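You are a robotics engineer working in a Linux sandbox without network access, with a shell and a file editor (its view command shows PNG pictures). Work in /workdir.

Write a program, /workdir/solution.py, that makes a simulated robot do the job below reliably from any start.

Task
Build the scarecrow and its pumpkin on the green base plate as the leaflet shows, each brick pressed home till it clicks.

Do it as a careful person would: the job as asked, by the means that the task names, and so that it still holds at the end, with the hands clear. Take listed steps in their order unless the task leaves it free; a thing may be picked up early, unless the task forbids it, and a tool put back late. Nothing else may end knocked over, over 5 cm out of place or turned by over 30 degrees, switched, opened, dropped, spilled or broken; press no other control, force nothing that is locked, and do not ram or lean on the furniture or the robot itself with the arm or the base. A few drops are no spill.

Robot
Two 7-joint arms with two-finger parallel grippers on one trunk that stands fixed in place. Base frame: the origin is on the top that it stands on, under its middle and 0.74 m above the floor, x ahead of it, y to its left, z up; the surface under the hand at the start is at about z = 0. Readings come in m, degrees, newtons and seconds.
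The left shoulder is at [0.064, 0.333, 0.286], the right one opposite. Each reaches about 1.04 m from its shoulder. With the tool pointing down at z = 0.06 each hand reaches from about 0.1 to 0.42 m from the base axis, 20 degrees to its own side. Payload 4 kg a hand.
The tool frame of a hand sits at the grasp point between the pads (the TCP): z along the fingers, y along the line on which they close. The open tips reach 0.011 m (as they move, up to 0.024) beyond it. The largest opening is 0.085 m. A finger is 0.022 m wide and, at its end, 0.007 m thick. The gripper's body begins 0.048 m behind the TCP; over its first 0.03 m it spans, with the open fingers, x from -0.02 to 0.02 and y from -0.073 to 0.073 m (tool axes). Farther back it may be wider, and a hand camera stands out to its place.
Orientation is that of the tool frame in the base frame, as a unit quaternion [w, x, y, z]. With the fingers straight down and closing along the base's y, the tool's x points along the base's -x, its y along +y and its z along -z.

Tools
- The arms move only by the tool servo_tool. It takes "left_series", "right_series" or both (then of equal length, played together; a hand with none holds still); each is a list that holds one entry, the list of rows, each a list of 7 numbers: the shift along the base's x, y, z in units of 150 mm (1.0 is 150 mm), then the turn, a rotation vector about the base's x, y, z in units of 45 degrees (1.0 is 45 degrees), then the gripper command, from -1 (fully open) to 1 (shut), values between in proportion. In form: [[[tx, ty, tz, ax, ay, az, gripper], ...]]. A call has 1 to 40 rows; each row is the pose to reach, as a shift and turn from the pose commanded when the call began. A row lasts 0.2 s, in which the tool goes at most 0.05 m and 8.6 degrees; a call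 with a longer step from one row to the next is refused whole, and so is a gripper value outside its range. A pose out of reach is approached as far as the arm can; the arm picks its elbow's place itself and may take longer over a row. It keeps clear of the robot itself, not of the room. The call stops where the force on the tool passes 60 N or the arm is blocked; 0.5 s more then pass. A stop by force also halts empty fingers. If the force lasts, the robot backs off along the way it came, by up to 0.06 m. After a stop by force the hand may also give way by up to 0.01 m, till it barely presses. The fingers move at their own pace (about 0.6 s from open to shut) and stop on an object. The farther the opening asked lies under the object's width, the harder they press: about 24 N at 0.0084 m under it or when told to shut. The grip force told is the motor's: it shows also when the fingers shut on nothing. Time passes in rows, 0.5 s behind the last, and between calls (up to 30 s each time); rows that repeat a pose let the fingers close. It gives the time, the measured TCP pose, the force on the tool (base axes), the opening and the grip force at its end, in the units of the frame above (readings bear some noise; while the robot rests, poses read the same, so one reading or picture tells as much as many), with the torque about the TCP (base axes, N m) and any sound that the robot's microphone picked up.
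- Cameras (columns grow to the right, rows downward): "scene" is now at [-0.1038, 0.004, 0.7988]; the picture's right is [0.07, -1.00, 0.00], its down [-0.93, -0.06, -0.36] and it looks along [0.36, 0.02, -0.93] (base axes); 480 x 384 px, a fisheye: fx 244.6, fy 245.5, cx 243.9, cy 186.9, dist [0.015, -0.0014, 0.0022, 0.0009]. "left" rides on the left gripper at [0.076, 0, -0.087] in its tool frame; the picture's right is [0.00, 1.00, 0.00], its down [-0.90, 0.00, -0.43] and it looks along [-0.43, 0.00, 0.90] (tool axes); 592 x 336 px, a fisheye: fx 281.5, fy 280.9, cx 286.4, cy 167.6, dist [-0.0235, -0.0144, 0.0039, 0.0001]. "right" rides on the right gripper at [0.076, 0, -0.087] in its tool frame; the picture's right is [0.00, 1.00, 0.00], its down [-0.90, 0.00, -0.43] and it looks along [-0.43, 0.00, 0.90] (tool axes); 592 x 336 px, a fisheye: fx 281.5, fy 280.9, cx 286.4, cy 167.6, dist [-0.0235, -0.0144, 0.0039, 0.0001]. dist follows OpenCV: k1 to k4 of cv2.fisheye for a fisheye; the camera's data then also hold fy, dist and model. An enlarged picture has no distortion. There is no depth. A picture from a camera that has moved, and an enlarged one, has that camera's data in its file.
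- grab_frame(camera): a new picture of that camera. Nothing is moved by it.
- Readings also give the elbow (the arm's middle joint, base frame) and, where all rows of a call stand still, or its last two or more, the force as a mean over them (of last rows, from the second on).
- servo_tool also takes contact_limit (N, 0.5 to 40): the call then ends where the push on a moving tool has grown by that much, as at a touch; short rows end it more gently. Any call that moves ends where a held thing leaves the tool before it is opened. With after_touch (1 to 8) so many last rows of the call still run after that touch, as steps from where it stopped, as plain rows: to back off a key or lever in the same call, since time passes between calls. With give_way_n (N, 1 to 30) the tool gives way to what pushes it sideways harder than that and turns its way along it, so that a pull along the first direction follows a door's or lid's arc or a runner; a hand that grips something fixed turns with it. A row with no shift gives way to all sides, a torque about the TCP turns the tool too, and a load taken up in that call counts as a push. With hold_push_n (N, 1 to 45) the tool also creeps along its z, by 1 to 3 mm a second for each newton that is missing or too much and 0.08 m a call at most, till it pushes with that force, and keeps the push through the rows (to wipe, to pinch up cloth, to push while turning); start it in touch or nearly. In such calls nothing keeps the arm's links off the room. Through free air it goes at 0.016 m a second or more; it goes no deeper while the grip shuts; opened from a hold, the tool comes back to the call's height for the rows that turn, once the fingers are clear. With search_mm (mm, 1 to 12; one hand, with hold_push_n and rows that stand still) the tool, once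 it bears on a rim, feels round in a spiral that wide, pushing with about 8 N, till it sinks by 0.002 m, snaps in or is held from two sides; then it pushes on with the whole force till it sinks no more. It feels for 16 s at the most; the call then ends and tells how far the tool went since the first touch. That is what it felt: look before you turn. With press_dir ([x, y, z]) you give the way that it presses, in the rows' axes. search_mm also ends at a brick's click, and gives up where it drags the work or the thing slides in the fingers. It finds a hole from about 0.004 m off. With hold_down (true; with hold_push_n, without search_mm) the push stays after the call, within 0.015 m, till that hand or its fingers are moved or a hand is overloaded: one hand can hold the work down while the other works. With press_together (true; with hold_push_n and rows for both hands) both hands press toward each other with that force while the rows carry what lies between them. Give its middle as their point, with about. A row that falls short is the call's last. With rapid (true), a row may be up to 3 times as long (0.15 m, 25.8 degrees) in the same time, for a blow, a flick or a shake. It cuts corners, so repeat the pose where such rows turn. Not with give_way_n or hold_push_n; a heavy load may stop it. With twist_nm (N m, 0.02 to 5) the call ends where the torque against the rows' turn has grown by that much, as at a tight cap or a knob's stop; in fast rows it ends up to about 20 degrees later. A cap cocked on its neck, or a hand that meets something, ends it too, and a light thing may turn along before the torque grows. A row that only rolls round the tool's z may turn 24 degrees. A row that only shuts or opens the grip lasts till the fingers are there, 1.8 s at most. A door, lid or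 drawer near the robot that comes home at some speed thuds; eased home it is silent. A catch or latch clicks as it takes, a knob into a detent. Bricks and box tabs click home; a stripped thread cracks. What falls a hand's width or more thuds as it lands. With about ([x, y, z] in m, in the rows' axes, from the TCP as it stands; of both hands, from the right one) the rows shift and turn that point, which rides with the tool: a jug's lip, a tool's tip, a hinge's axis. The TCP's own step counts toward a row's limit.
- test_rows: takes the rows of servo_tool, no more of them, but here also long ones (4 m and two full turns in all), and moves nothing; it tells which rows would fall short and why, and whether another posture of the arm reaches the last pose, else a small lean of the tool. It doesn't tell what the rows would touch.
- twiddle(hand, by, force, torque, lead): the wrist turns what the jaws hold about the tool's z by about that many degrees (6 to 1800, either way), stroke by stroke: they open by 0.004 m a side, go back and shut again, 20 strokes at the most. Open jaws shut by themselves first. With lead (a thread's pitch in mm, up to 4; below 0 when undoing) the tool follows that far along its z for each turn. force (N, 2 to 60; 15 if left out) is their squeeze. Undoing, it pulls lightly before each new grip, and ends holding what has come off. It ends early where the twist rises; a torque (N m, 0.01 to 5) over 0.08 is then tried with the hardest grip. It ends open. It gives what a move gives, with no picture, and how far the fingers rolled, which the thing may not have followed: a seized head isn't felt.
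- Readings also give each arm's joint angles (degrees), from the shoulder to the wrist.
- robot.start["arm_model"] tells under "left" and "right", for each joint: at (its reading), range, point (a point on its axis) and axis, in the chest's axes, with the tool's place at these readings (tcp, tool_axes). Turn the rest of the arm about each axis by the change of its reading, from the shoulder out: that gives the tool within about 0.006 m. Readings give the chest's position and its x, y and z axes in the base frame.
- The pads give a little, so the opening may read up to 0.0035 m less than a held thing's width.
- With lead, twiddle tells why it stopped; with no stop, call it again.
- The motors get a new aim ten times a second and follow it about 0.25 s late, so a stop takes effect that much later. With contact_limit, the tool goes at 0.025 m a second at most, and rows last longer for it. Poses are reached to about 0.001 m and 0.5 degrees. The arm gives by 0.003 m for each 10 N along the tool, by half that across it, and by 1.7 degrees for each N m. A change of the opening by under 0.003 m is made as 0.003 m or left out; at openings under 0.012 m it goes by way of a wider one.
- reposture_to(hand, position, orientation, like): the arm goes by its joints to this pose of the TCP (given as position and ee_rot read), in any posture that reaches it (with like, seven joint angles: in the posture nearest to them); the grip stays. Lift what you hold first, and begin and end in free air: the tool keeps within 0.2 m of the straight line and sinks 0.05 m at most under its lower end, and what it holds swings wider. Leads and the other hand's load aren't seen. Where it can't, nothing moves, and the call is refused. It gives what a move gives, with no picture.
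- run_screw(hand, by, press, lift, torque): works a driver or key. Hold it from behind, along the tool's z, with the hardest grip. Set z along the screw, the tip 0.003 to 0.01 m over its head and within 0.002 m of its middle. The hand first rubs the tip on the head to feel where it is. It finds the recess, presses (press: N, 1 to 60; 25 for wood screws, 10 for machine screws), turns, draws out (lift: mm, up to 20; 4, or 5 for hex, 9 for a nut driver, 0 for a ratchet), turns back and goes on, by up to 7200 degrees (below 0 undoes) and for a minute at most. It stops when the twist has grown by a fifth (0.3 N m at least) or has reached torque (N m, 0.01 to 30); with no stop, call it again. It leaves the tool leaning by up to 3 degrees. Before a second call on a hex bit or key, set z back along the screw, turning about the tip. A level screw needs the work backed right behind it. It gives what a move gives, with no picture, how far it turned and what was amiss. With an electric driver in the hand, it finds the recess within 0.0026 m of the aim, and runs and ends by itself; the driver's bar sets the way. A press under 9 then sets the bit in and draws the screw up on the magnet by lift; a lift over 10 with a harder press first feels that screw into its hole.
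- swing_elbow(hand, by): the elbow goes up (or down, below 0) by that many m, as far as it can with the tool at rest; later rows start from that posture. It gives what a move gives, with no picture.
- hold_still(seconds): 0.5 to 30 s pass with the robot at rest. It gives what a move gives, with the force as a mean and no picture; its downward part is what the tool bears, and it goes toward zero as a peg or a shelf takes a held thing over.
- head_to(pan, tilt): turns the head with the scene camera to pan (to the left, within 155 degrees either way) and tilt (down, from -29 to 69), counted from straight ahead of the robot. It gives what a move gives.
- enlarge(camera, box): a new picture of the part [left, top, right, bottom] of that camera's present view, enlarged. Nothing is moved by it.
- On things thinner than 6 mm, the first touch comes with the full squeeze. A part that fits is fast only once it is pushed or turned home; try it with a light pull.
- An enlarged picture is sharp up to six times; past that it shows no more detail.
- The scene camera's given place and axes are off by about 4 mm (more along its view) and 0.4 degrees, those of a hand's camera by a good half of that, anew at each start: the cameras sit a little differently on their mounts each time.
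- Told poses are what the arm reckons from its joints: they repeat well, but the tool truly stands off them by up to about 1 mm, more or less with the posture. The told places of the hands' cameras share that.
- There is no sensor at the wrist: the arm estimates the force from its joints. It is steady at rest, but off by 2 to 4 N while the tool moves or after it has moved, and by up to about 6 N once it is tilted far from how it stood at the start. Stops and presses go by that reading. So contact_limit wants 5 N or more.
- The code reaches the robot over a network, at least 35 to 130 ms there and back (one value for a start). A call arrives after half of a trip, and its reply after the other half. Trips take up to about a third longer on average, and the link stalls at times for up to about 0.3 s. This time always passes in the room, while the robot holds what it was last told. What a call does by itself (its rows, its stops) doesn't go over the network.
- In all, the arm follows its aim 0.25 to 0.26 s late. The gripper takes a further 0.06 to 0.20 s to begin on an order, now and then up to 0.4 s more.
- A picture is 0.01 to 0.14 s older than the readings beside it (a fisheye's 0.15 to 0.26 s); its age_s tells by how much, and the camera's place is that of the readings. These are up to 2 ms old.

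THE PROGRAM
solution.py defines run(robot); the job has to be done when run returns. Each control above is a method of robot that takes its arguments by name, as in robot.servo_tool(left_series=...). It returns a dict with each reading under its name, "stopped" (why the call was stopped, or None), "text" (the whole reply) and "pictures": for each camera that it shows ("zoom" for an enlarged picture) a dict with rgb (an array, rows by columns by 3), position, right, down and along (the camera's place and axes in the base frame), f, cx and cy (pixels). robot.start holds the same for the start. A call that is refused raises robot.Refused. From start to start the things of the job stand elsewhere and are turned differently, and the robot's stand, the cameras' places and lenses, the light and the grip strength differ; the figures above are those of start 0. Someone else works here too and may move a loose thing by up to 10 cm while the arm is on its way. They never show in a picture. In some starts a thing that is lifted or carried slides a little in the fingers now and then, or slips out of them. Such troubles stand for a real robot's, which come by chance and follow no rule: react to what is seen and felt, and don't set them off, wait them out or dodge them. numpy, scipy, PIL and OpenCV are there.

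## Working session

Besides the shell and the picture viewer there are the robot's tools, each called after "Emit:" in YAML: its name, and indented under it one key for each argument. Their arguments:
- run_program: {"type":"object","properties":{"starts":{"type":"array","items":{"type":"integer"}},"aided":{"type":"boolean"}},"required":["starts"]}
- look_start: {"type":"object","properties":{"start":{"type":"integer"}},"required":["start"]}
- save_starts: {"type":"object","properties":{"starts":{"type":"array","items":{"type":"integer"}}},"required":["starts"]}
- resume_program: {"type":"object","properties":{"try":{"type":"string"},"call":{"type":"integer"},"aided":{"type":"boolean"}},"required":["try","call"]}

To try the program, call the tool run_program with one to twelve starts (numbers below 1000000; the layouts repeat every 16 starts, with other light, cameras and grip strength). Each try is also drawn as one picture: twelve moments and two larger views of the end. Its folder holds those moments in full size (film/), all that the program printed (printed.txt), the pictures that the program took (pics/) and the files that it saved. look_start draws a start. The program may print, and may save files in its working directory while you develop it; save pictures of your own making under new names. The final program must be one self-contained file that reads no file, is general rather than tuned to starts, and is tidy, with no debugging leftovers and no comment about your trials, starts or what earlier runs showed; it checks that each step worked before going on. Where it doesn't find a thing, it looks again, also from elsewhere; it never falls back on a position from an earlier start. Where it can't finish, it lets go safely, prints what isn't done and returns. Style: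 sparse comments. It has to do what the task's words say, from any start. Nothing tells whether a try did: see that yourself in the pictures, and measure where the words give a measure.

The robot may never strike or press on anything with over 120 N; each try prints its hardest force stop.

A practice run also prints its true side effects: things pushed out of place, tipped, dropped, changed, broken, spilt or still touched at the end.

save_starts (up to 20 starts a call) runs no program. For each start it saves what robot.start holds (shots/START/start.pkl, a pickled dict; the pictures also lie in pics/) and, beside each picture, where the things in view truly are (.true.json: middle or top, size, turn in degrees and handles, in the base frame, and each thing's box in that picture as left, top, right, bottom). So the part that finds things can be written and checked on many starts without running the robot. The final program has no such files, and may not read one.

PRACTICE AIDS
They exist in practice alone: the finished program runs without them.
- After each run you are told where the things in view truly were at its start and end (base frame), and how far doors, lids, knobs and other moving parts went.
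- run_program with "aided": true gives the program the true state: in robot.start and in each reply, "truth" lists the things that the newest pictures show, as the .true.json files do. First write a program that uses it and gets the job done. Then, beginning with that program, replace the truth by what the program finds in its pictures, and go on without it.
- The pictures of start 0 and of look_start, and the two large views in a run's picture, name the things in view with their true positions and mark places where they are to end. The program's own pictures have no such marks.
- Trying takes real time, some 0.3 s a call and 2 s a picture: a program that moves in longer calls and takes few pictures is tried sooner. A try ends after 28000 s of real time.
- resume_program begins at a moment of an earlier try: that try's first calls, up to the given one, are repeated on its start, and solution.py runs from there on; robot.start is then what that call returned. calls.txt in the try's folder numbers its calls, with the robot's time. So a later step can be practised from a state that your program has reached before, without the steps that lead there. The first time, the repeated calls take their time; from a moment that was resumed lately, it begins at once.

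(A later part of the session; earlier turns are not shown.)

```bash
cd /workdir && ls && wc -l src/*.py && cat dev/build.sh && cat dev/mkfresh.py && tail -30 solution.py
```

```text
dev
pics
runs
shots
solution.py
src
start0
   298 src/10_base.py
    60 src/15_hand.py
   149 src/20_vision.py
   194 src/25_finding.py
    68 src/27_things.py
   323 src/30_motion.py
   131 src/40_world.py
   322 src/50_planning.py
   335 src/60_crew.py
   273 src/70_job.py
   166 src/80_run.py
  2319 total
#!/bin/bash
# build.sh final -> solution.py without #D lines; build.sh [extra files] -> debug build
cd /workdir
if [ "$1" = final ]; then cat src/*.py | grep -v '#D$' > solution.py; else cat src/*.py dev/debug.py "$@" > solution.py; fi
python3 -m py_compile solution.py && rm -rf __pycache__ && wc -l solution.py
"mkfresh.py RUN N [extra.py] -> solution.py that starts the whole job afresh from call N of a run"
import sys,base64,subprocess,pickle,zlib; sys.path.insert(0,'/workdir/dev')
from common import *
import numpy as np
R=Replay(sys.argv[1]); n=int(sys.argv[2]); s=dict(R.start)
for p in s['pictures'].values(): p['rgb']=np.zeros(p['rgb'].shape,np.uint8)
while not (isinstance(R.log[n][2],dict) and 'left_position' in R.log[n][2]): n-=1
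s.update({k:v for k,v in R.log[n][2].items() if k!='pictures'})
blob=base64.b64encode(zlib.compress(pickle.dumps(s))).decode()
open('/tmp/res_head.py','w').write(f'''
_run=run
def run(robot):
    import base64,zlib
    class P:
        Refused=robot.Refused
        start=_pickle.loads(zlib.decompress(base64.b64decode("{blob}")))
        def __getattr__(s,k): return getattr(robot,k)
    _run(P())
''')
subprocess.run(['/workdir/dev/build.sh','/tmp/res_head.py',*sys.argv[3:]])
        if a[0]=='!!': print(line[:110])
    elif a[0]!='facing': print(line)
def note_reply(arm,options):
    extra=[l[:150] for l in arm.reply['text'].split('\n') if l.strip() and 'joints allow' not in l and not l.startswith(('time','left_','right_','chest','head'))]
    if [e for e in extra if e!='heard: click']: note('    >','F',np.array(arm.reading('wrist_force')),'z',arm.tool[2,3]*1e3,'w',arm.width*1e3,extra)
def note_plan(p): note('plan',p.arm.name,p.brick.kind.name,p.brick.middle*1e3,'->',p.goal.step.name if p.goal.step else p.goal.frame[:3,3]*1e3,'cost',p.cost,'tilt',180-lean(p.tool),'w',round(p.grasp.opening*1e3))
def note_stock(w):
    note('plate',w.plate[:3,3]*1e3,heading(w.plate))
    note(len(w.loose),'; '.join('%s %d,%d %.0f %.2f'%(b.kind.name.replace(' brick',''),*b.middle[:2]*1e3,lean(b.frame),b.merit) for b in w.loose))
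def _d(a,b):
    m=inverse(b)@a; return np.r_[m[:3,3]*1e3,np.degrees(rotation_vector(m))]
def note_held(load,view,fit,n):
    _S['held']='slid %s n%d sup %s'%(_f(np.round(np.array(gap(inverse(view.tool)@fit.frame,load.held))*[1e3,1],1)),n,_f(np.array([fit.outline,fit.detail])))
    if not load.goal.step: note('  held',_S['held'])
def note_sight(w,load,seat,view,st):
    b=shift(z=-load.kind.height)
    d=difference(view.tool@load.held@b,st.frame@seat@b); R=view.tool[:3,:3]; x=unit(R[:,0]*[1,1,0]); M=np.array([x,np.cross(Z,x),Z])
    note('  sight miss',np.round(np.r_[M@d[:3]*1e3,np.degrees(M@d[3:])],1),_S['held'],'plate',np.round(np.array(gap(st.frame,w.plate))*[1e3,1],1),np.array([st.outline,st.detail]))
def note_curve(c,clicks):
    if len(c)<2: return
    p0=c[0][0]; note('  press',' '.join('%.1f:%.0f'%((p0-p)[2]*1e3,f[2]) for p,f in c),'| side',c[-1][1][:2],'moved',(c[-1][0]-p0)[:2]*1e3,'CLICK'*clicks)

_run=run
def run(robot):
    import base64,zlib
    class P:
        Refused=robot.Refused
        start=_pickle.loads(zlib.decompress(base64.b64decode("eJzt1Wt0XWWZAOBeUqBcXIjAqtwM6sx02TYmTRraIu4MXbgZYqCFUZnRGpJmJydMmpPmnNgWqKBQO9VDVborVdZyRGAUB7HC4BRlPJ3hoqC4oAULVIQWWqGhw3XwxuDsc/Y5IWlL/TE/mB/Ps7qSvfd3eb/v/b43vaxmXcvkcWUr4qmFg3P57MBA1BWfXajJR8vy8fm7Jowbl+9dHM2tnTWrsa7h0L6oO98+kM315nuz/XNrPz6jvm7mnMbZ02vr65pnNzaXfjfOqm9amHaMovbBbD7pVl9XX26a3VT6NWdm8isZWV/fUOm4dLA3l2/vzg4uisq9yxPOmV7bUFc/pkc+O7hkKO1S31DqUz+zPNPIPL1d+czc0vfZsyqL7RnsyA1Up04a0q8XZnv787Ud/T19Ua60jYbGprpkwpnNdTNLUZP4zU11s8pznzK9dvacusZStNnVffV1Zpemu68/pdzSNGvOnHISmhsXHjrY25PZT5aay9MlaSqPaGyac0q169g8zRiVqMY3EpV23TtTaf9y78axfUblKk1VQzrXSNRRyWqaXfm2V7YaKp/3l65Z5XQ1lNLVWE7XKaPSVY44Z2R/Y/I1J13yrNkNlYwlaV2UiXL52rEpK1+Z+vr0oGfOnjXSrWNZeRUfb6h0Kf9YOL2Sjoa9P1S/Llx4aCbq6Kod6OifXpvv7RtJePPsulkL4+TKJxc9Dls+c+bPE/cXjhhz2eOF8dSwuPn+r1/+9F98Lwx2PnnE8UuG1oTBL/teedfJM5ZGhcNGXfly53EVYfDI2vwdF376D2Gw58uZwQ21d4fF+Z1tm1+88bWocOTe9788NHj2qyVfC4Pnfl5eTBi8kE4WFd6+Tz2kQ664aHt489EXh0FceSjenk4SFUYVRxwGt9174tFP3bGlEnrUiccjS64EGX3s5SCbLrizsSRsmduYPgSvVRbYMr823W1xV3dZ2PLR8yp9nh27kPJ1SPN5y4bau6654akweDw7LrPtCzcliT2l9Z5vPf/1qPC2sWVUyf99H/vW5/7zr8LizsevfnXahc8k+e+45PjHFhwXFQ4fXUtjD6D4xgGsLk3/wqgDePs+dbXX2EerR7El3XJUOGrfMkuP4PZq1+pZFL8/vPKkjQueS27HqJorncFtud239lxbjT7mEKrTVOPs5xQeSNfWMvedlYCvjJzC9PRh1Cl8KH2oXqWRtYw+huET5k2/4aKw+PiCz9649rDtyTGc9uilnT+4OTmGsaVZ7n/ZyM0+rnlHMnRGGGw+q3DMh9e3J0f8Ro2W+pbzUrm7byS1+hCNrZO9+41t3qdflKxubE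WPPbqWBbWVmjlkoHdRfmgwWVLpv7lJuUVRf1R+PGRkX4Vj+4cWDyyva1+UHYzqFg/15Xs7Bgc7lseFw9sHo0XZ/lx+cGhRPl4bFyaVe8aFg/u70i5r49ZxK+N54zvjVfG58dTW8a0TV8aZmYVJXfnlA1FpyITu2fHqf0xbJxbGfyA+++yzz/pTovyjdVw+7lw9b8rDkzPv7lv2w+IP/+bwCdNWfaW4e90thy+56dkgTpoLk8qnFmcaMk2laJnm0bE+mIz+ZHnY1mLDV983Zd1De4rVPJRH13Rll/YfYPCyi26YPu+E4eLQ2ik1H33bw8G3P3bfzLu+/1gxDd3Rl+3vOcDoO7dMi96545Fg1bGP/uK3591ZzNy6O3fbMXvS0eO7kz+q/WvLxVOYsGhZ6e2S9E/shEXLk7eeT1Teuktv/RvSP0E1XUl57SdmTRqzduNJK4cXbFwT/OSHG6886IWPFt/ff934OyZ1Blf97NIziyvaKklbnO2K+pKj6u7NZaLlUXJ4HT1Rey6psnvSAilMHOzp3DdM22Xj255MNrgqzpxamDDUMPr0Ltnf6Z0+buCQcQAAAAAAAAAAAAAAAAAAAAAAAAAAAAAAAAAAAAAAAAAAAAAAAAAAAAAAAAAAAAAAAAAAAAAAAAAAAAAAAAAAAAAAAAAAAAAAAAAAAAAAAAAAAAAAAAAAAAAAAAAAAAAAAAAAAAAAAAAAAAAAAAAAAAAAAAAAAAAAAAAAAAAAAAAAAAAAAAAAAAAAAAAAAAAAAAAAAAAAAAAAAAAAAAAAAAAAAAAAAAAAAAAAAAAAAAAAAAAAAAAAAAAAAAAAAAAAAAAAAAAAAAAAAAAAAAAAAAAAAAAAAAAAAAAAAAAAAAAAAAAAAAAAAAAAAAAAAAAAAAAAAAAAAAAAAAAAAAAAAAAAAAAAAAAAAAAAAAAAAAAAAAAAAAAAAAAAAAAAAAAAAAAAAAAAAAAAAAAAAAAAAAAAAAAAAAAAAAAAAAAAAAAAAAAAAAAAAAAAAAAAAAAAAAAAAAAAAAAAAAAAAAAAAAAAAAAAAAAAAAAAAAAAAAAAAAAAAAAAAAAAAAAAAAAAAAAAAAAAAAAAAAAAAAAAAAAAAAAAAAAAAAAAAAAAAAAAAAAAAAAAAAAAAAAAAAAAAAAAAAAAAAAAAAAAAAAAAAAAAAAAAAAAAAAAAAAAAAAAAAAAAAAAAAAAAAAAAAAAAAAAAAAAAAAAAAAAAAAAAAAAAAAAAAAAAAAAAAAAAAAAAAAAAAAAAAAAAAAAAAAAAAAAAAAAAADA/926n4xPH+J83DlUmDTY25PJxyviqYVDBrK53nxvtj/ONGSaWsetjDPNq+Jz46mt41snJi8fXD1vyp9uufilDfO3BVubnp99RrijmD3q8k33XftwUJqsOtebjz6mcNbumqaOIF3AC8HdX2xYOuPk9mJ5dE1XdumBQp94787g+ieeC97ff934OyadW7wkWcg/fG1bJXRHX7a/5wCjR3q/elD7+g9Hxcps5dCZ88OWJevLaypMWLQsTt52dZckb8uTt66XG0sKE7pLb0vWpG01Xb25/W22Jo1Y+50XN7d1Hrm+eNXPLj2zuOLK4q+XfH7N0y9lgxnzThje0XxcZd2Ls11RX1w4uLs3l4mWR3Gyk56oPReHwf0v/+CMa+/7j0z3PiHa5if/JrROXBVnFq8+fdzxk9+iqwQAAAAAAAAAAAAAAAAAAAAAAAAAAAAAAAAAAAAAAAAAAAAAAAAAAAAAAAAAAAAAAAAAAAAAAAAAAAAAAAAAAAAAAAAAAAAAAAAAAAAAAAAAAAAAAAAAAAAAAAAAAAAAAAAAAAAAAAAAAAAAAAAAAAAAAAAAAAAAAAAAAAAAAAAAAAAAAAAAAAAAAAAAAAAAAAAAAAAAAAAAAAAAAAAAAAAAAAAAAAAAAAAAAAAAAAAAAAAAAAAAAAAAAAAAAAAAAAAAAAAAAAAAAAAAAAAAAAAAAAAAAAAAAAAAAAAAAAAAAAAAAAAAAAAAAAAAAAAAAAAAAAAAAAAAAAAAAAAAAAAAAAAAAAAAAAAAAAAAAAAAAAAAAAAAAAAAAAAAAAAAAAAAAAAAAAAAAAAAAAAAAAAAAAAAAAAAAAAAAAAAAAAAAAAAAAAAAAAAAAAAAAAAAAAAAAAAAAAAAAAAAAAAAAAAAAAAAAAAAAAAAAAAAAAAAAAAAAAAAAAAAAAAAAAAAAAAAAAAAAAAAAAAAAAAAAAAAAAAAAAAAAAAAAAAAAAAAAAAAAAAAAAAAAAAAAAAAAAAAAAAAAAAAAAAAAAAAAAAAAAAAAAAAAAAAAAAAAAAAAAAAAAAAAAAAAAAAAAAAAAAAAAAAAAAAAAAAAAAAAAAAAAAAAAAAAAAAAAAAAAAAAAAAAAAAA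AAAAAAAAAAAAAAAAAAAAAAAAAAAAAAAAAAAAAAAAAAAAAAAAAAAAAAAAAAAAAAAAAAAAAAAAAAAAAA8NZZd8/49CHOx51DhZq+qDsfr4inFg4ZyOZ6873Z/jjTkGlqHbcyzjSvis+Np7aOb52YvHxw9bwpp01/6Gu7TtwSbG16fvYZ4TeLk3//jZ5bd28LSnMVJg329mTyBxh91c8uPbO4YmGQxn8huPuLDUtnnNxeLI+u6couPVDoE+/dGVz/xHNBOklb8eU15+Xfe3U1dEdftr/nAKOrvS8++uZw+0Vdxcps5dCZ88OWJevLaypMWLQsTt52dZckb8uTt66XG0sKE7pLb0vWpG01Xb25/W22Jo1Y+50XN7d1Hrm+mK73yuKvl3x+zdMvZYMZ804Y3tF8XGXdi7NdUV9cOLi7N5eJlkdxspOeqD0Xh8EDtXddc8NTf5vp3idE2/zk34TWiavizOLVp487fvJbdJMAAAAAAAAAAAAAAAAAAAAAAAAAAAAAAAAAAAAAAAAAAAAAAAAAAAAAAAAAAAAAAAAAAAAAAAAAAAAAAAAAAAAAAAAAAAAAAAAAAAAAAAAAAAAAAAAAAAAAAAAAAAAAAAAAAAAAAAAAAAAAAAAAAAAAAAAAAAAAAAAAAAAAAAAAAAAAAAAAAAAAAAAAAAAAAAAAAAAAAAAAAAAAAAAAAAAAAAAAAAAAAAAAAAAAAAAAAAAAAAAAAAAAAAAAAAAAAAAAAAAAAAAAAAAAAAAAAAAAAAAAAAAAAAAAAAAAAAAAAAAAAAAAAAAAAAAAAAAAAAAAAAAAAAAAAAAAAAAAAAAAAAAAAAAAAAAAAAAAAAAAAAAAAAAAAAAAAAAAAAAAAAAAAAAAAAAAAAAAAAAAAAAAAAAAAAAAAAAAAAAAAAAAAAAAAAAAAAAAAAAAAAAAAAAAAAAAAAAAAAAAAAAAAAAAAAAAAAAAAAAAAAAAAAAAAAAAAAAAAAAAAAAAAAAAAAAAAAAAAAAAAAAAAAAAAAAAAAAAAAAAAAAAAAAAAAAAAAAAAAAAAAAAAAAAAAAAAAAAAAAAAAAAAAAAAAAAAAAAAAAAAAAAAAAAAAAAAAAAAAAAAAAAAAAAAAAAAAAAAAAAAAAAAAAAAAAAAAAAAAAAAAAAAAAAAAAAAAAAAAAAAAAAAAAAAAAAAAAAAAAAAAAAAAAAAAAAAAAAAAAAAAAAAAAAAAAAAAAAAAAAAAAAAAAAAAAAAAAAAAAAAAAAAAAAAN466247KH2I83Hn0FBhcsfg4vbF2a6oL14RT81cl/woTOjIxwvjqWHLmWsbS8KWU76+ccHwyneFxe8Przxp44LnwpYF09KH4IqLtoc3H31x2PKRPQPXbT30tLDlgr9LPly0PSpMGuzo74lKU5Vm2xQ9WQ4ctlQeovLX9ssqXysP0Zv3bansIWzprP1zfTctbKl8rTy8Sd9klQPZ3v58dZXBzaWdnrQxDB4+qbLnTX3vzkx+aF15gmBDZtsXblpyRNJ8/pGdbZtfCquJTZuLP/7UT/91zvlh8OCqtY9f/eq0MPjpd//lnz5yzWlp8z3nfKr9ke/eFAb3fXJWcMmeL4fBI6Obt1x5zhOndv19GPxz/KHcZ7b+Kml+72HLJn7oV2nz1t/+4tFjV00Li9+8+JbX7168MPlSinHhM5XmV1a9dvt7rkua1z27fcPqbyRR2ja/eOMff5NssqZjWW+uusfqkt94KL4wehPPlNeWCYOnk5+DG07ea48P3HXNDU+d97uwuCX6n88/dvt/h8GeBZ+9ce1h2yuj5/7x01/609XJ6N9M/N6/PXtkWGzpLK3jtbT56R3vjKZtuTMsPtP89qaa3a1h8fp1U9731fofv9noxhvfV/+RmR3l5uLc5h3DJ8ybERaPqz5UVx4VDsr19XZF5V2uTkWFiflFA/GbZGdDGioqTM5ns33tHcuikQxVZw2DapygEjld5cjXar/qev7sKocyg6U621q+jSd0l4UtQbWITq8v1dCSsOW89PqFm2ZuqHw59/60vjZd8MdyVUaZR/9/V1Zmx941Vdx/Td38iS8/ePap9yfNQ2tO/sq5/77Xfbs7t/vWnm/8Piz+8kfrf7Ljs3+dlNHvt737gZ0XpM0PvnTU1tyU18Li1rYLjz3pnE+FwS9L7/PPTJu3LSlNel5YfOL1UpgPJFV2zhFXtI0/NW1+8h3l6xUWd5QqbltymR+Mv1fqUGk+unwySfMZ19636fKjwuBHpXpc2JVsb/hNyykYU07F64Od9554TBg8v2l4zx/mvT52e8Un0+uf3MfLj+q/+sr5YXH4rPfM2TT8X+nop8q1mAuD33zpK8n+n0rKbsudHe9oOScdvavhL59d9tDrYbDzi3fXfCabxH4gKZZLjn8sHb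2rbfzcq66blDy8XM7OyNVNR1fv574rjzKvjKqjzKv7z0bx2tLBzfp2lPndPpVTqfqxpTHydaRyxp71PgsaVTlDQ3X/C66zXQw=")))
        def __getattr__(s,k): return getattr(robot,k)
    _run(P())
```

```bash
cd /workdir && cat src/10_base.py src/15_hand.py
```

```text
"""Builds the brick scarecrow and its pumpkin on the green base plate."""
import contextlib
import functools
import itertools

import cv2
import numpy as np
from numpy.lib.stride_tricks import sliding_window_view
from scipy.optimize import least_squares
from scipy.spatial.transform import Rotation

PITCH = 0.016
BRICK_HEIGHT = 0.0192
PLATE_HEIGHT = 0.0064
STUD_HEIGHT = 0.0042
STUD_RADIUS = 0.0047
HOLE_RADIUS = 0.00285
PLAY = 0.00028
WALL = 0.0029
TUBE_RADII = (0.0047, 0.0065)
BOARD_SIZE = (0.66, 0.21, 0.009)
PLATE_TOP = BOARD_SIZE[2] + PLATE_HEIGHT
BIN_SIZE = (0.22, 0.22, 0.075)
LEAFLET_WIDTH, LEAFLET_HEIGHT, LEAFLET_RUN = 0.42, 0.265, 0.153
X, Y, Z = np.eye(3)


class Trouble(Exception):
    """A step did not work; the caller may try another way."""


class NoWay(Trouble):
    """An arm cannot get somewhere; nothing has moved."""


class Missing(Trouble):
    """A thing is not where it was taken to be."""


class Stuck(Exception):
    """The job cannot be finished."""


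# ---------------------------------------------------------------- poses

def unit(v):
    return v / np.maximum(np.linalg.norm(v, axis=-1, keepdims=True), 1e-12)


def rotation(vector):
    return cv2.Rodrigues(np.asarray(vector, float))[0]


def rotation_vector(matrix):
    return Rotation.from_matrix(matrix[:3, :3]).as_rotvec()


def pose(position=(0, 0, 0), matrix=None):
    result = np.eye(4)
    result[:3, 3] = position
    if matrix is not None:
        result[:3, :3] = matrix
    return result


def shift(x=0.0, y=0.0, z=0.0):
    return pose((x, y, z))


def turn(axis, degrees):
    return pose(matrix=rotation(axis * np.radians(degrees)))


def inverse(frame):
    return pose(-frame[:3, :3].T @ frame[:3, 3], frame[:3, :3].T)


def apply(frame, points):
    return np.asarray(points) @ frame[:3, :3].T + frame[:3, 3]


def difference(a, b):
    """Shift and rotation vector that lead from pose b to pose a."""
    return np.r_[a[:3, 3] - b[:3, 3], rotation_vector(a[:3, :3] @ b[:3, :3].T)]


def moved(frame, step):
    return pose(frame[:3, 3] + step[:3], rotation(step[3:]) @ frame[:3, :3])


def gap(a, b):
    """Distance in m and angle in degrees between two poses."""
    step = difference(a, b)
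    return np.linalg.norm(step[:3]), np.degrees(np.linalg.norm(step[3:]))


def apart(a, b):
    """The level distance between two points."""
    return np.linalg.norm((a - b)[..., :2], axis=-1)


def heading(frame):
    return np.degrees(np.arctan2(frame[1, 0], frame[0, 0]))


def lean(frame):
    return np.degrees(np.arccos(np.clip(frame[2, 2], -1, 1)))


def level(frame, z):
    return shift(frame[0, 3], frame[1, 3], z) @ turn(Z, heading(frame))


def wrap(degrees):
    return (degrees + 180) % 360 - 180


# ---------------------------------------------------------------- shapes

class Solid:
    """A box, or a cylinder along its z, about the origin of a frame."""

    def __init__(self, frame, half, cylinder=False):
        self.frame, self.half, self.cylinder = frame, np.asarray(half, float), cylinder

    def placed(self, frame):
        return Solid(frame @ self.frame, self.half, self.cylinder)

    def grown(self, by):
        return Solid(self.frame, self.half + by, self.cylinder)

    def local(self, points):
        return (points - self.frame[:3, 3]) @ self.frame[:3, :3]

    def distance(self, points):
        p = np.abs(self.local(points))
        if self.cylinder:
            d = np.stack([np.hypot(p[..., 0], p[..., 1]) - self.half[0], p[..., 2] - self.half[2]], -1)
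        else:
            d = p - self.half
        return np.linalg.norm(np.maximum(d, 0), axis=-1) + np.minimum(d.max(-1), 0)

    def hides(self, points, eye):
        p = self.local(points)
        ray = self.local(eye) - p
        ray[np.abs(ray) < 1e-9] = 1e-9
        a, b = (-self.half - p) / ray, (self.half - p) / ray
        enter, leave = np.minimum(a, b).max(1), np.maximum(a, b).min(1)
        if self.cylinder:
            square = (ray[:, :2] ** 2).sum(1)
            nearest = -(p[:, :2] * ray[:, :2]).sum(1) / square
            spread = nearest ** 2 - ((p[:, :2] ** 2).sum(1) - self.half[0] ** 2) / square
            spread = np.sqrt(np.maximum(spread, 0))
            enter, leave = np.maximum(enter, nearest - spread), np.minimum(leave, nearest + spread)
        return (enter < leave) & (leave > 0) & (enter < 1)

    def corners(self):
        if self.cylinder:
            angles = np.radians(np.arange(0, 360, 30))
            signs = [(np.cos(a), np.sin(a), z) for a in angles for z in (-1, 1)]
        else:
            signs = list(itertools.product((-1, 1), repeat=3))
        return apply(self.frame, np.array(signs) * self.half)

    def surface(self, step):
        grids = [np.linspace(-1, 1, int(np.ceil(2 * h / step)) + 1) for h in self.half]
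        p = np.stack(np.meshgrid(*grids), -1).reshape(-1, 3)
        p = p[np.abs(p).max(1) > 0.999]
        if self.cylinder:
            p[:, :2] = unit(p[:, :2]) * np.abs(p[:, :2]).max(1, keepdims=True)
        return apply(self.frame, p * self.half)


def block(xs, ys, zs, cylinder=False):
    spans = np.array([xs, ys, zs], float)
    return Solid(pose(spans.mean(1)), np.abs(spans[:, 1] - spans[:, 0]) / 2, cylinder)


def rod(a, b, radius):
    a, b = np.array(a, float), np.array(b, float)
    along = unit(b - a)
    side = unit(np.cross(along, np.eye(3)[np.abs(along).argmin()]))
    frame = pose((a + b) / 2, np.c_[side, np.cross(along, side), along])
    return Solid(frame, (radius, radius, np.linalg.norm(b - a) / 2), cylinder=True)


def disc(point, radius):
    """Points round a point on the table."""
    return circle(np.array(point, float), radius, 12, EDGE)[:, :3]


def hidden(points, eye, solids):
    result = np.zeros(len(points), bool)
    for solid in solids:
        result |= solid.hides(points, eye)
    return result


EDGE, HOLE, STUD, FLANK, INSIDE = range(5)


def line(a, b, step, sort=EDGE):
    """Samples of an edge: rows of point, direction and sort."""
    a, b = np.array(a, float), np.array(b, float)
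    count = max(2, int(round(np.linalg.norm(b - a) / step)))
    points = a + (b - a) * ((np.arange(count) + 0.5) / count)[:, None]
    return np.c_[points, np.tile(unit(b - a), (count, 1)), np.full(count, sort)]


def polygon(corners, step, sort=EDGE):
    return np.vstack([line(a, b, step, sort) for a, b in zip(corners, np.roll(corners, -1, 0))])


def circle(centre, radius, count, sort):
    angles = (np.arange(count) + 0.5) * 2 * np.pi / count
    c, s, zero = np.cos(angles), np.sin(angles), np.zeros(count)
    return np.c_[centre + radius * np.c_[c, s, zero], -s, c, zero, np.full(count, sort)]


def rectangle(a, b, z):
    return np.array([(a, b, z), (-a, b, z), (-a, -b, z), (a, -b, z)])


class Shape:
    """Edges that show in pictures, and the solids that can hide them."""

    def __init__(self, edges, solids):
        self.edges, self.solids = edges, solids

    def seen_from(self, eye):
        edges = self.edges
        keep = ~hidden(edges[:, :3], eye, [s.grown(-0.00015) for s in self.solids])
        flank = edges[:, 6] == FLANK
        if flank.any():
            points = edges[flank, :3]
            keep[flank] = np.abs((unit(points * [1, 1, 0]) * unit((eye - points) * [1, 1, 0])).sum(1)) < 0.09
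        return edges[keep]

    def placed(self, frame):
        edges = self.edges[~np.isin(self.edges[:, 6], (FLANK, INSIDE))]
        edges = np.c_[apply(frame, edges[:, :3]), edges[:, 3:6] @ frame[:3, :3].T, edges[:, 6]]
        return Shape(edges, [s.placed(frame) for s in self.solids])


class Kind:
    """A sort of brick. Its frame lies in the middle of its top face, x along its length."""

    def __init__(self, name, colour, length, width=2, height=BRICK_HEIGHT, cylinder=False):
        self.name, self.colour, self.height, self.cylinder = name, colour, height, cylinder
        self.a, self.b = length * PITCH / 2 - PLAY, width * PITCH / 2 - PLAY
        self.turns = (0, 90, 180, 270) if length == width else (0, 180)
        self.body = block((-self.a, self.a), (-self.b, self.b), (-height, 0), cylinder)
        self.hull = block((-self.a, self.a), (-self.b, self.b), (-height, STUD_HEIGHT), cylinder)
        self.studs = np.array([((i - (length - 1) / 2) * PITCH, (j - (width - 1) / 2) * PITCH, STUD_HEIGHT)
                               for i in range(length) for j in range(width)])
        self.radius = np.hypot(self.a, self.b)
        self.skin = self.hull.surface(0.008)
        rims = [circle(s, HOLE_RADIUS, 14, HOLE) for s in self.studs]
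        rims += [circle(s, STUD_RADIUS, 14, STUD) for s in self.studs]
        self.shape = Shape(np.vstack([self.outline(0.0015)] + rims + self.underside()), [self.body])
        rolls = range(0, self.turns[1], 18 if cylinder else 90)
        self.fallen = [(turn(X, 180), self.turns[1])] + [(turn(X, 90) @ turn(Z, roll), 360) for roll in rolls]
        self.sketch = Shape(self.outline(0.003 + self.a / 25), [self.body])

    def outline(self, step):
        a, b, h = self.a, self.b, self.height
        if self.cylinder:
            count = int(2 * np.pi * a / step)
            parts = [circle(Z * z, a, count, EDGE) for z in (0, -h)]
            parts += [line(p, p - Z * h, step, FLANK) for p in circle(Z * 0, a, 36, EDGE)[:, :3]]
        else:
            parts = [polygon(rectangle(a, b, z), step) for z in (0, -h)]
            parts += [line(p, p - Z * h, step) for p in rectangle(a, b, 0)]
        return np.vstack(parts)

    def underside(self):
        if self.cylinder:
            return [circle(-self.height * Z, self.a - WALL, 48, INSIDE)]
        tubes = [s - [PITCH / 2, PITCH / 2, STUD_HEIGHT + self.height] for s in self.studs if (s > self.studs[0])[:2].all()]
        rim = polygon(rectangle(self.a - WALL, self.b - WALL, -self.height), 0.002, INSIDE)
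        return [rim] + [circle(tube, radius, 14, INSIDE) for tube in tubes for radius in TUBE_RADII]

    def nearest_twin(self, frame, wanted):
        """The pose of the same brick, by its symmetry, that is closest to the wanted one."""
        return min((frame @ turn(Z, t) for t in self.turns), key=lambda f: gap(f, wanted)[1])


BASE = Kind("green base plate", "green", 8, 6, PLATE_HEIGHT)
FOOT = Kind("brown 2x3 brick", "brown", 3)
LEG = Kind("blue 2x2 brick", "blue", 2)
HIPS = Kind("blue 2x6 brick", "blue", 6)
CHEST = Kind("red 2x4 brick", "red", 4)
ARMS = Kind("red 2x8 brick", "red", 8)
HAND = Kind("yellow 2x2 brick", "yellow", 2)
ROUND = Kind("orange round brick", "orange", 2, cylinder=True)
BRIM = Kind("black 2x4 plate", "black", 4, height=PLATE_HEIGHT)
HAT = Kind("black 2x2 brick", "black", 2)
KINDS = (BASE, FOOT, LEG, HIPS, CHEST, ARMS, HAND, ROUND, BRIM, HAT)


# ---------------------------------------------------------------- the hand

FULL_OPENING = 0.085
WRIST_DEPTH = 0.3095
DOWN = turn(Y, 180)
CAMERA_MOUNT = pose((0.0757, 0, -0.087), np.array([Y, (-0.9026, 0, -0.4305), (-0.4305, 0, 0.9026)]).T)
HAND_BODY = [block((-0.0375, 0.0375), (-0.0375, 0.0375), (-0.142, -0.07), cylinder=True),
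             block((-0.047, 0.047), (-0.047, 0.047), (-0.35, -0.142), cylinder=True),
             block((-0.056, -0.03), (-0.019, 0.019), (-0.135, -0.073)),
             block((0.03, 0.097), (-0.03, 0.03), (-0.135, -0.075)),
             block((0.03, 0.085), (-0.05, 0.05), (-0.18, -0.115))]


def tip_reach(opening):
    """How far the finger tips stand beyond the TCP."""
    return np.sqrt(0.0575 ** 2 - (0.037 - (FULL_OPENING - opening) / 2) ** 2) - 0.033


def finger_solids(opening):
    y, tip = opening / 2, tip_reach(opening)
    solids = []
    for s in (-1, 1):
        solids += [block((-0.011, 0.011), (s * y, s * (y + 0.0075)), (tip - 0.038, tip)),
                   block((-0.009, 0.009), (s * (y + 0.0075), s * (y + 0.0135)), (tip - 0.038, tip - 0.006)),
                   block((-0.014, 0.014), (s * y, s * (y + 0.025)), (tip - 0.046, tip - 0.034)),
                   block((-0.02, 0.02), (s * y, s * (y + 0.036)), (-0.048, tip - 0.044))]
    return solids + [block((-0.02, 0.02), (-0.073, 0.073), (-0.095, -0.048))]


@functools.lru_cache(maxsize=256)
def hand_skin(opening):
    """Points on the hand's surface, in the tool frame."""
    solids = finger_solids(opening) + HAND_BODY
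    return np.vstack([s.surface(np.clip(0.5 * np.sort(s.half)[1], 0.005, 0.024)) for s in solids])


def clearance(points, solids, enough=0.03):
    """The least distance from the points to the solids, looked into only up to what is enough."""
    least = enough
    low, high = points.min(0), points.max(0)
    for solid in solids:
        middle, extent = solid.frame[:3, 3], np.abs(solid.frame[:3, :3]) @ solid.half + least
        if least > 0 and (low < middle + extent).all() and (high > middle - extent).all():
            near = points[(np.abs(points - middle) < extent).all(1)]
            if len(near):
                least = min(least, solid.distance(near).min())
    return least


def swept(frames, points):
    return np.vstack([apply(frame, points) for frame in frames])


def hand_room(tool, opening, solids, margin=0.007):
    """The room round the finger tips; the rest of the hand counts as thicker by a margin."""
    skin = hand_skin(opening)
    tips = skin[:, 2] > tip_reach(opening) - 0.03
    return min(clearance(apply(tool, skin[tips]), solids), clearance(apply(tool, skin[~tips]), solids) - margin)
```

Emit:
resume_program:
  try: "033_start16"
  call: 207

```text
start 16: the program ran to its end; ended at 1927 s after 752 calls; force stops 0; side effects: none; picture: runs/034_start16/film.png
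truly, at the start (base frame, m): green base plate middle [0.351, -0.178, 0.014], turned -174.0 degrees; brown two-by-three brick middle [0.233, -0.381, 0.021], turned 104.0 degrees; brown two-by-three brick middle [0.226, -0.291, 0.021], turned -56.0 degrees; blue two-by-two brick middle [0.396, 0.022, 0.021], turned -100.0 degrees; blue two-by-two brick middle [0.384, 0.23, 0.012], turned -83.0 degrees; blue two-by-six brick middle [0.445, 0.142, 0.019], turned -166.0 degrees; red two-by-four brick middle [0.383, -0.345, 0.021], turned -71.0 degrees; red two-by-eight brick middle [0.31, 0.052, 0.021], turned 90.0 degrees; yellow two-by-two brick middle [0.391, -0.082, 0.021], turned -18.0 degrees; yellow two-by-two brick middle [0.055, 0.152, 0.012], turned -172.0 degrees; orange round brick middle [0.168, 0.063, 0.012], turned -134.0 degrees; black two-by-four building plate middle [0.328, -0.451, 0.014], turned -5.0 degrees; black two-by-two brick middle [0.233, -0.484, 0.012], turned 165.0 degrees; orange round brick middle [0.104, 0.071, 0.012], turned 96.0 degrees; orange t-shirt middle [0.317, -0.642, 0.033], its own corners (two of the hem, then the upper outer ends) [[0.262, -0.673, 0.006], [0.273, -0.607, 0.006], [0.298, -0.558, 0.008], [0.344, -0.666, 0.005]], the middle of its top edge [0.317, -0.58, 0.031], 21% lying open; small laundry bin middle [0.305, -0.635, 0.038], turned -90.0 degrees
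truly, at the end (base frame, m): green base plate middle [0.353, -0.177, 0.014], turned -172.0 degrees; brown two-by-three brick middle [0.322, -0.189, 0.027], turned 98.0 degrees; brown two-by-three brick middle [0.386, -0.181, 0.027], turned -82.0 degrees; blue two-by-two brick middle [0.387, -0.188, 0.046], turned -82.0 degrees; blue two-by-two brick middle [0.323, -0.197, 0.046], turned -172.0 degrees; blue two-by-six brick middle [0.355, -0.193, 0.066], turned -172.0 degrees; red two-by-four brick middle [0.355, -0.193, 0.085], turned 8.0 degrees; red two-by-eight brick middle [0.355, -0.193, 0.104], turned 8.0 degrees; yellow two-by-two brick middle [0.308, -0.199, 0.123], turned 8.0 degrees; yellow two-by-two brick middle [0.403, -0.186, 0.123], turned -172.0 degrees; orange round brick middle [0.348, -0.145, 0.027], turned 98.0 degrees; black two-by-four building plate middle [0.355, -0.192, 0.136], turned 8.0 degrees; black two-by-two brick middle [0.355, -0.192, 0.149], turned -172.0 degrees; orange round brick middle [0.355, -0.193, 0.123], turned 98.0 degrees
#227 970s !! the right arm stopped: stopped in row 13 (right hand): the held thing left the tool; the commande
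```

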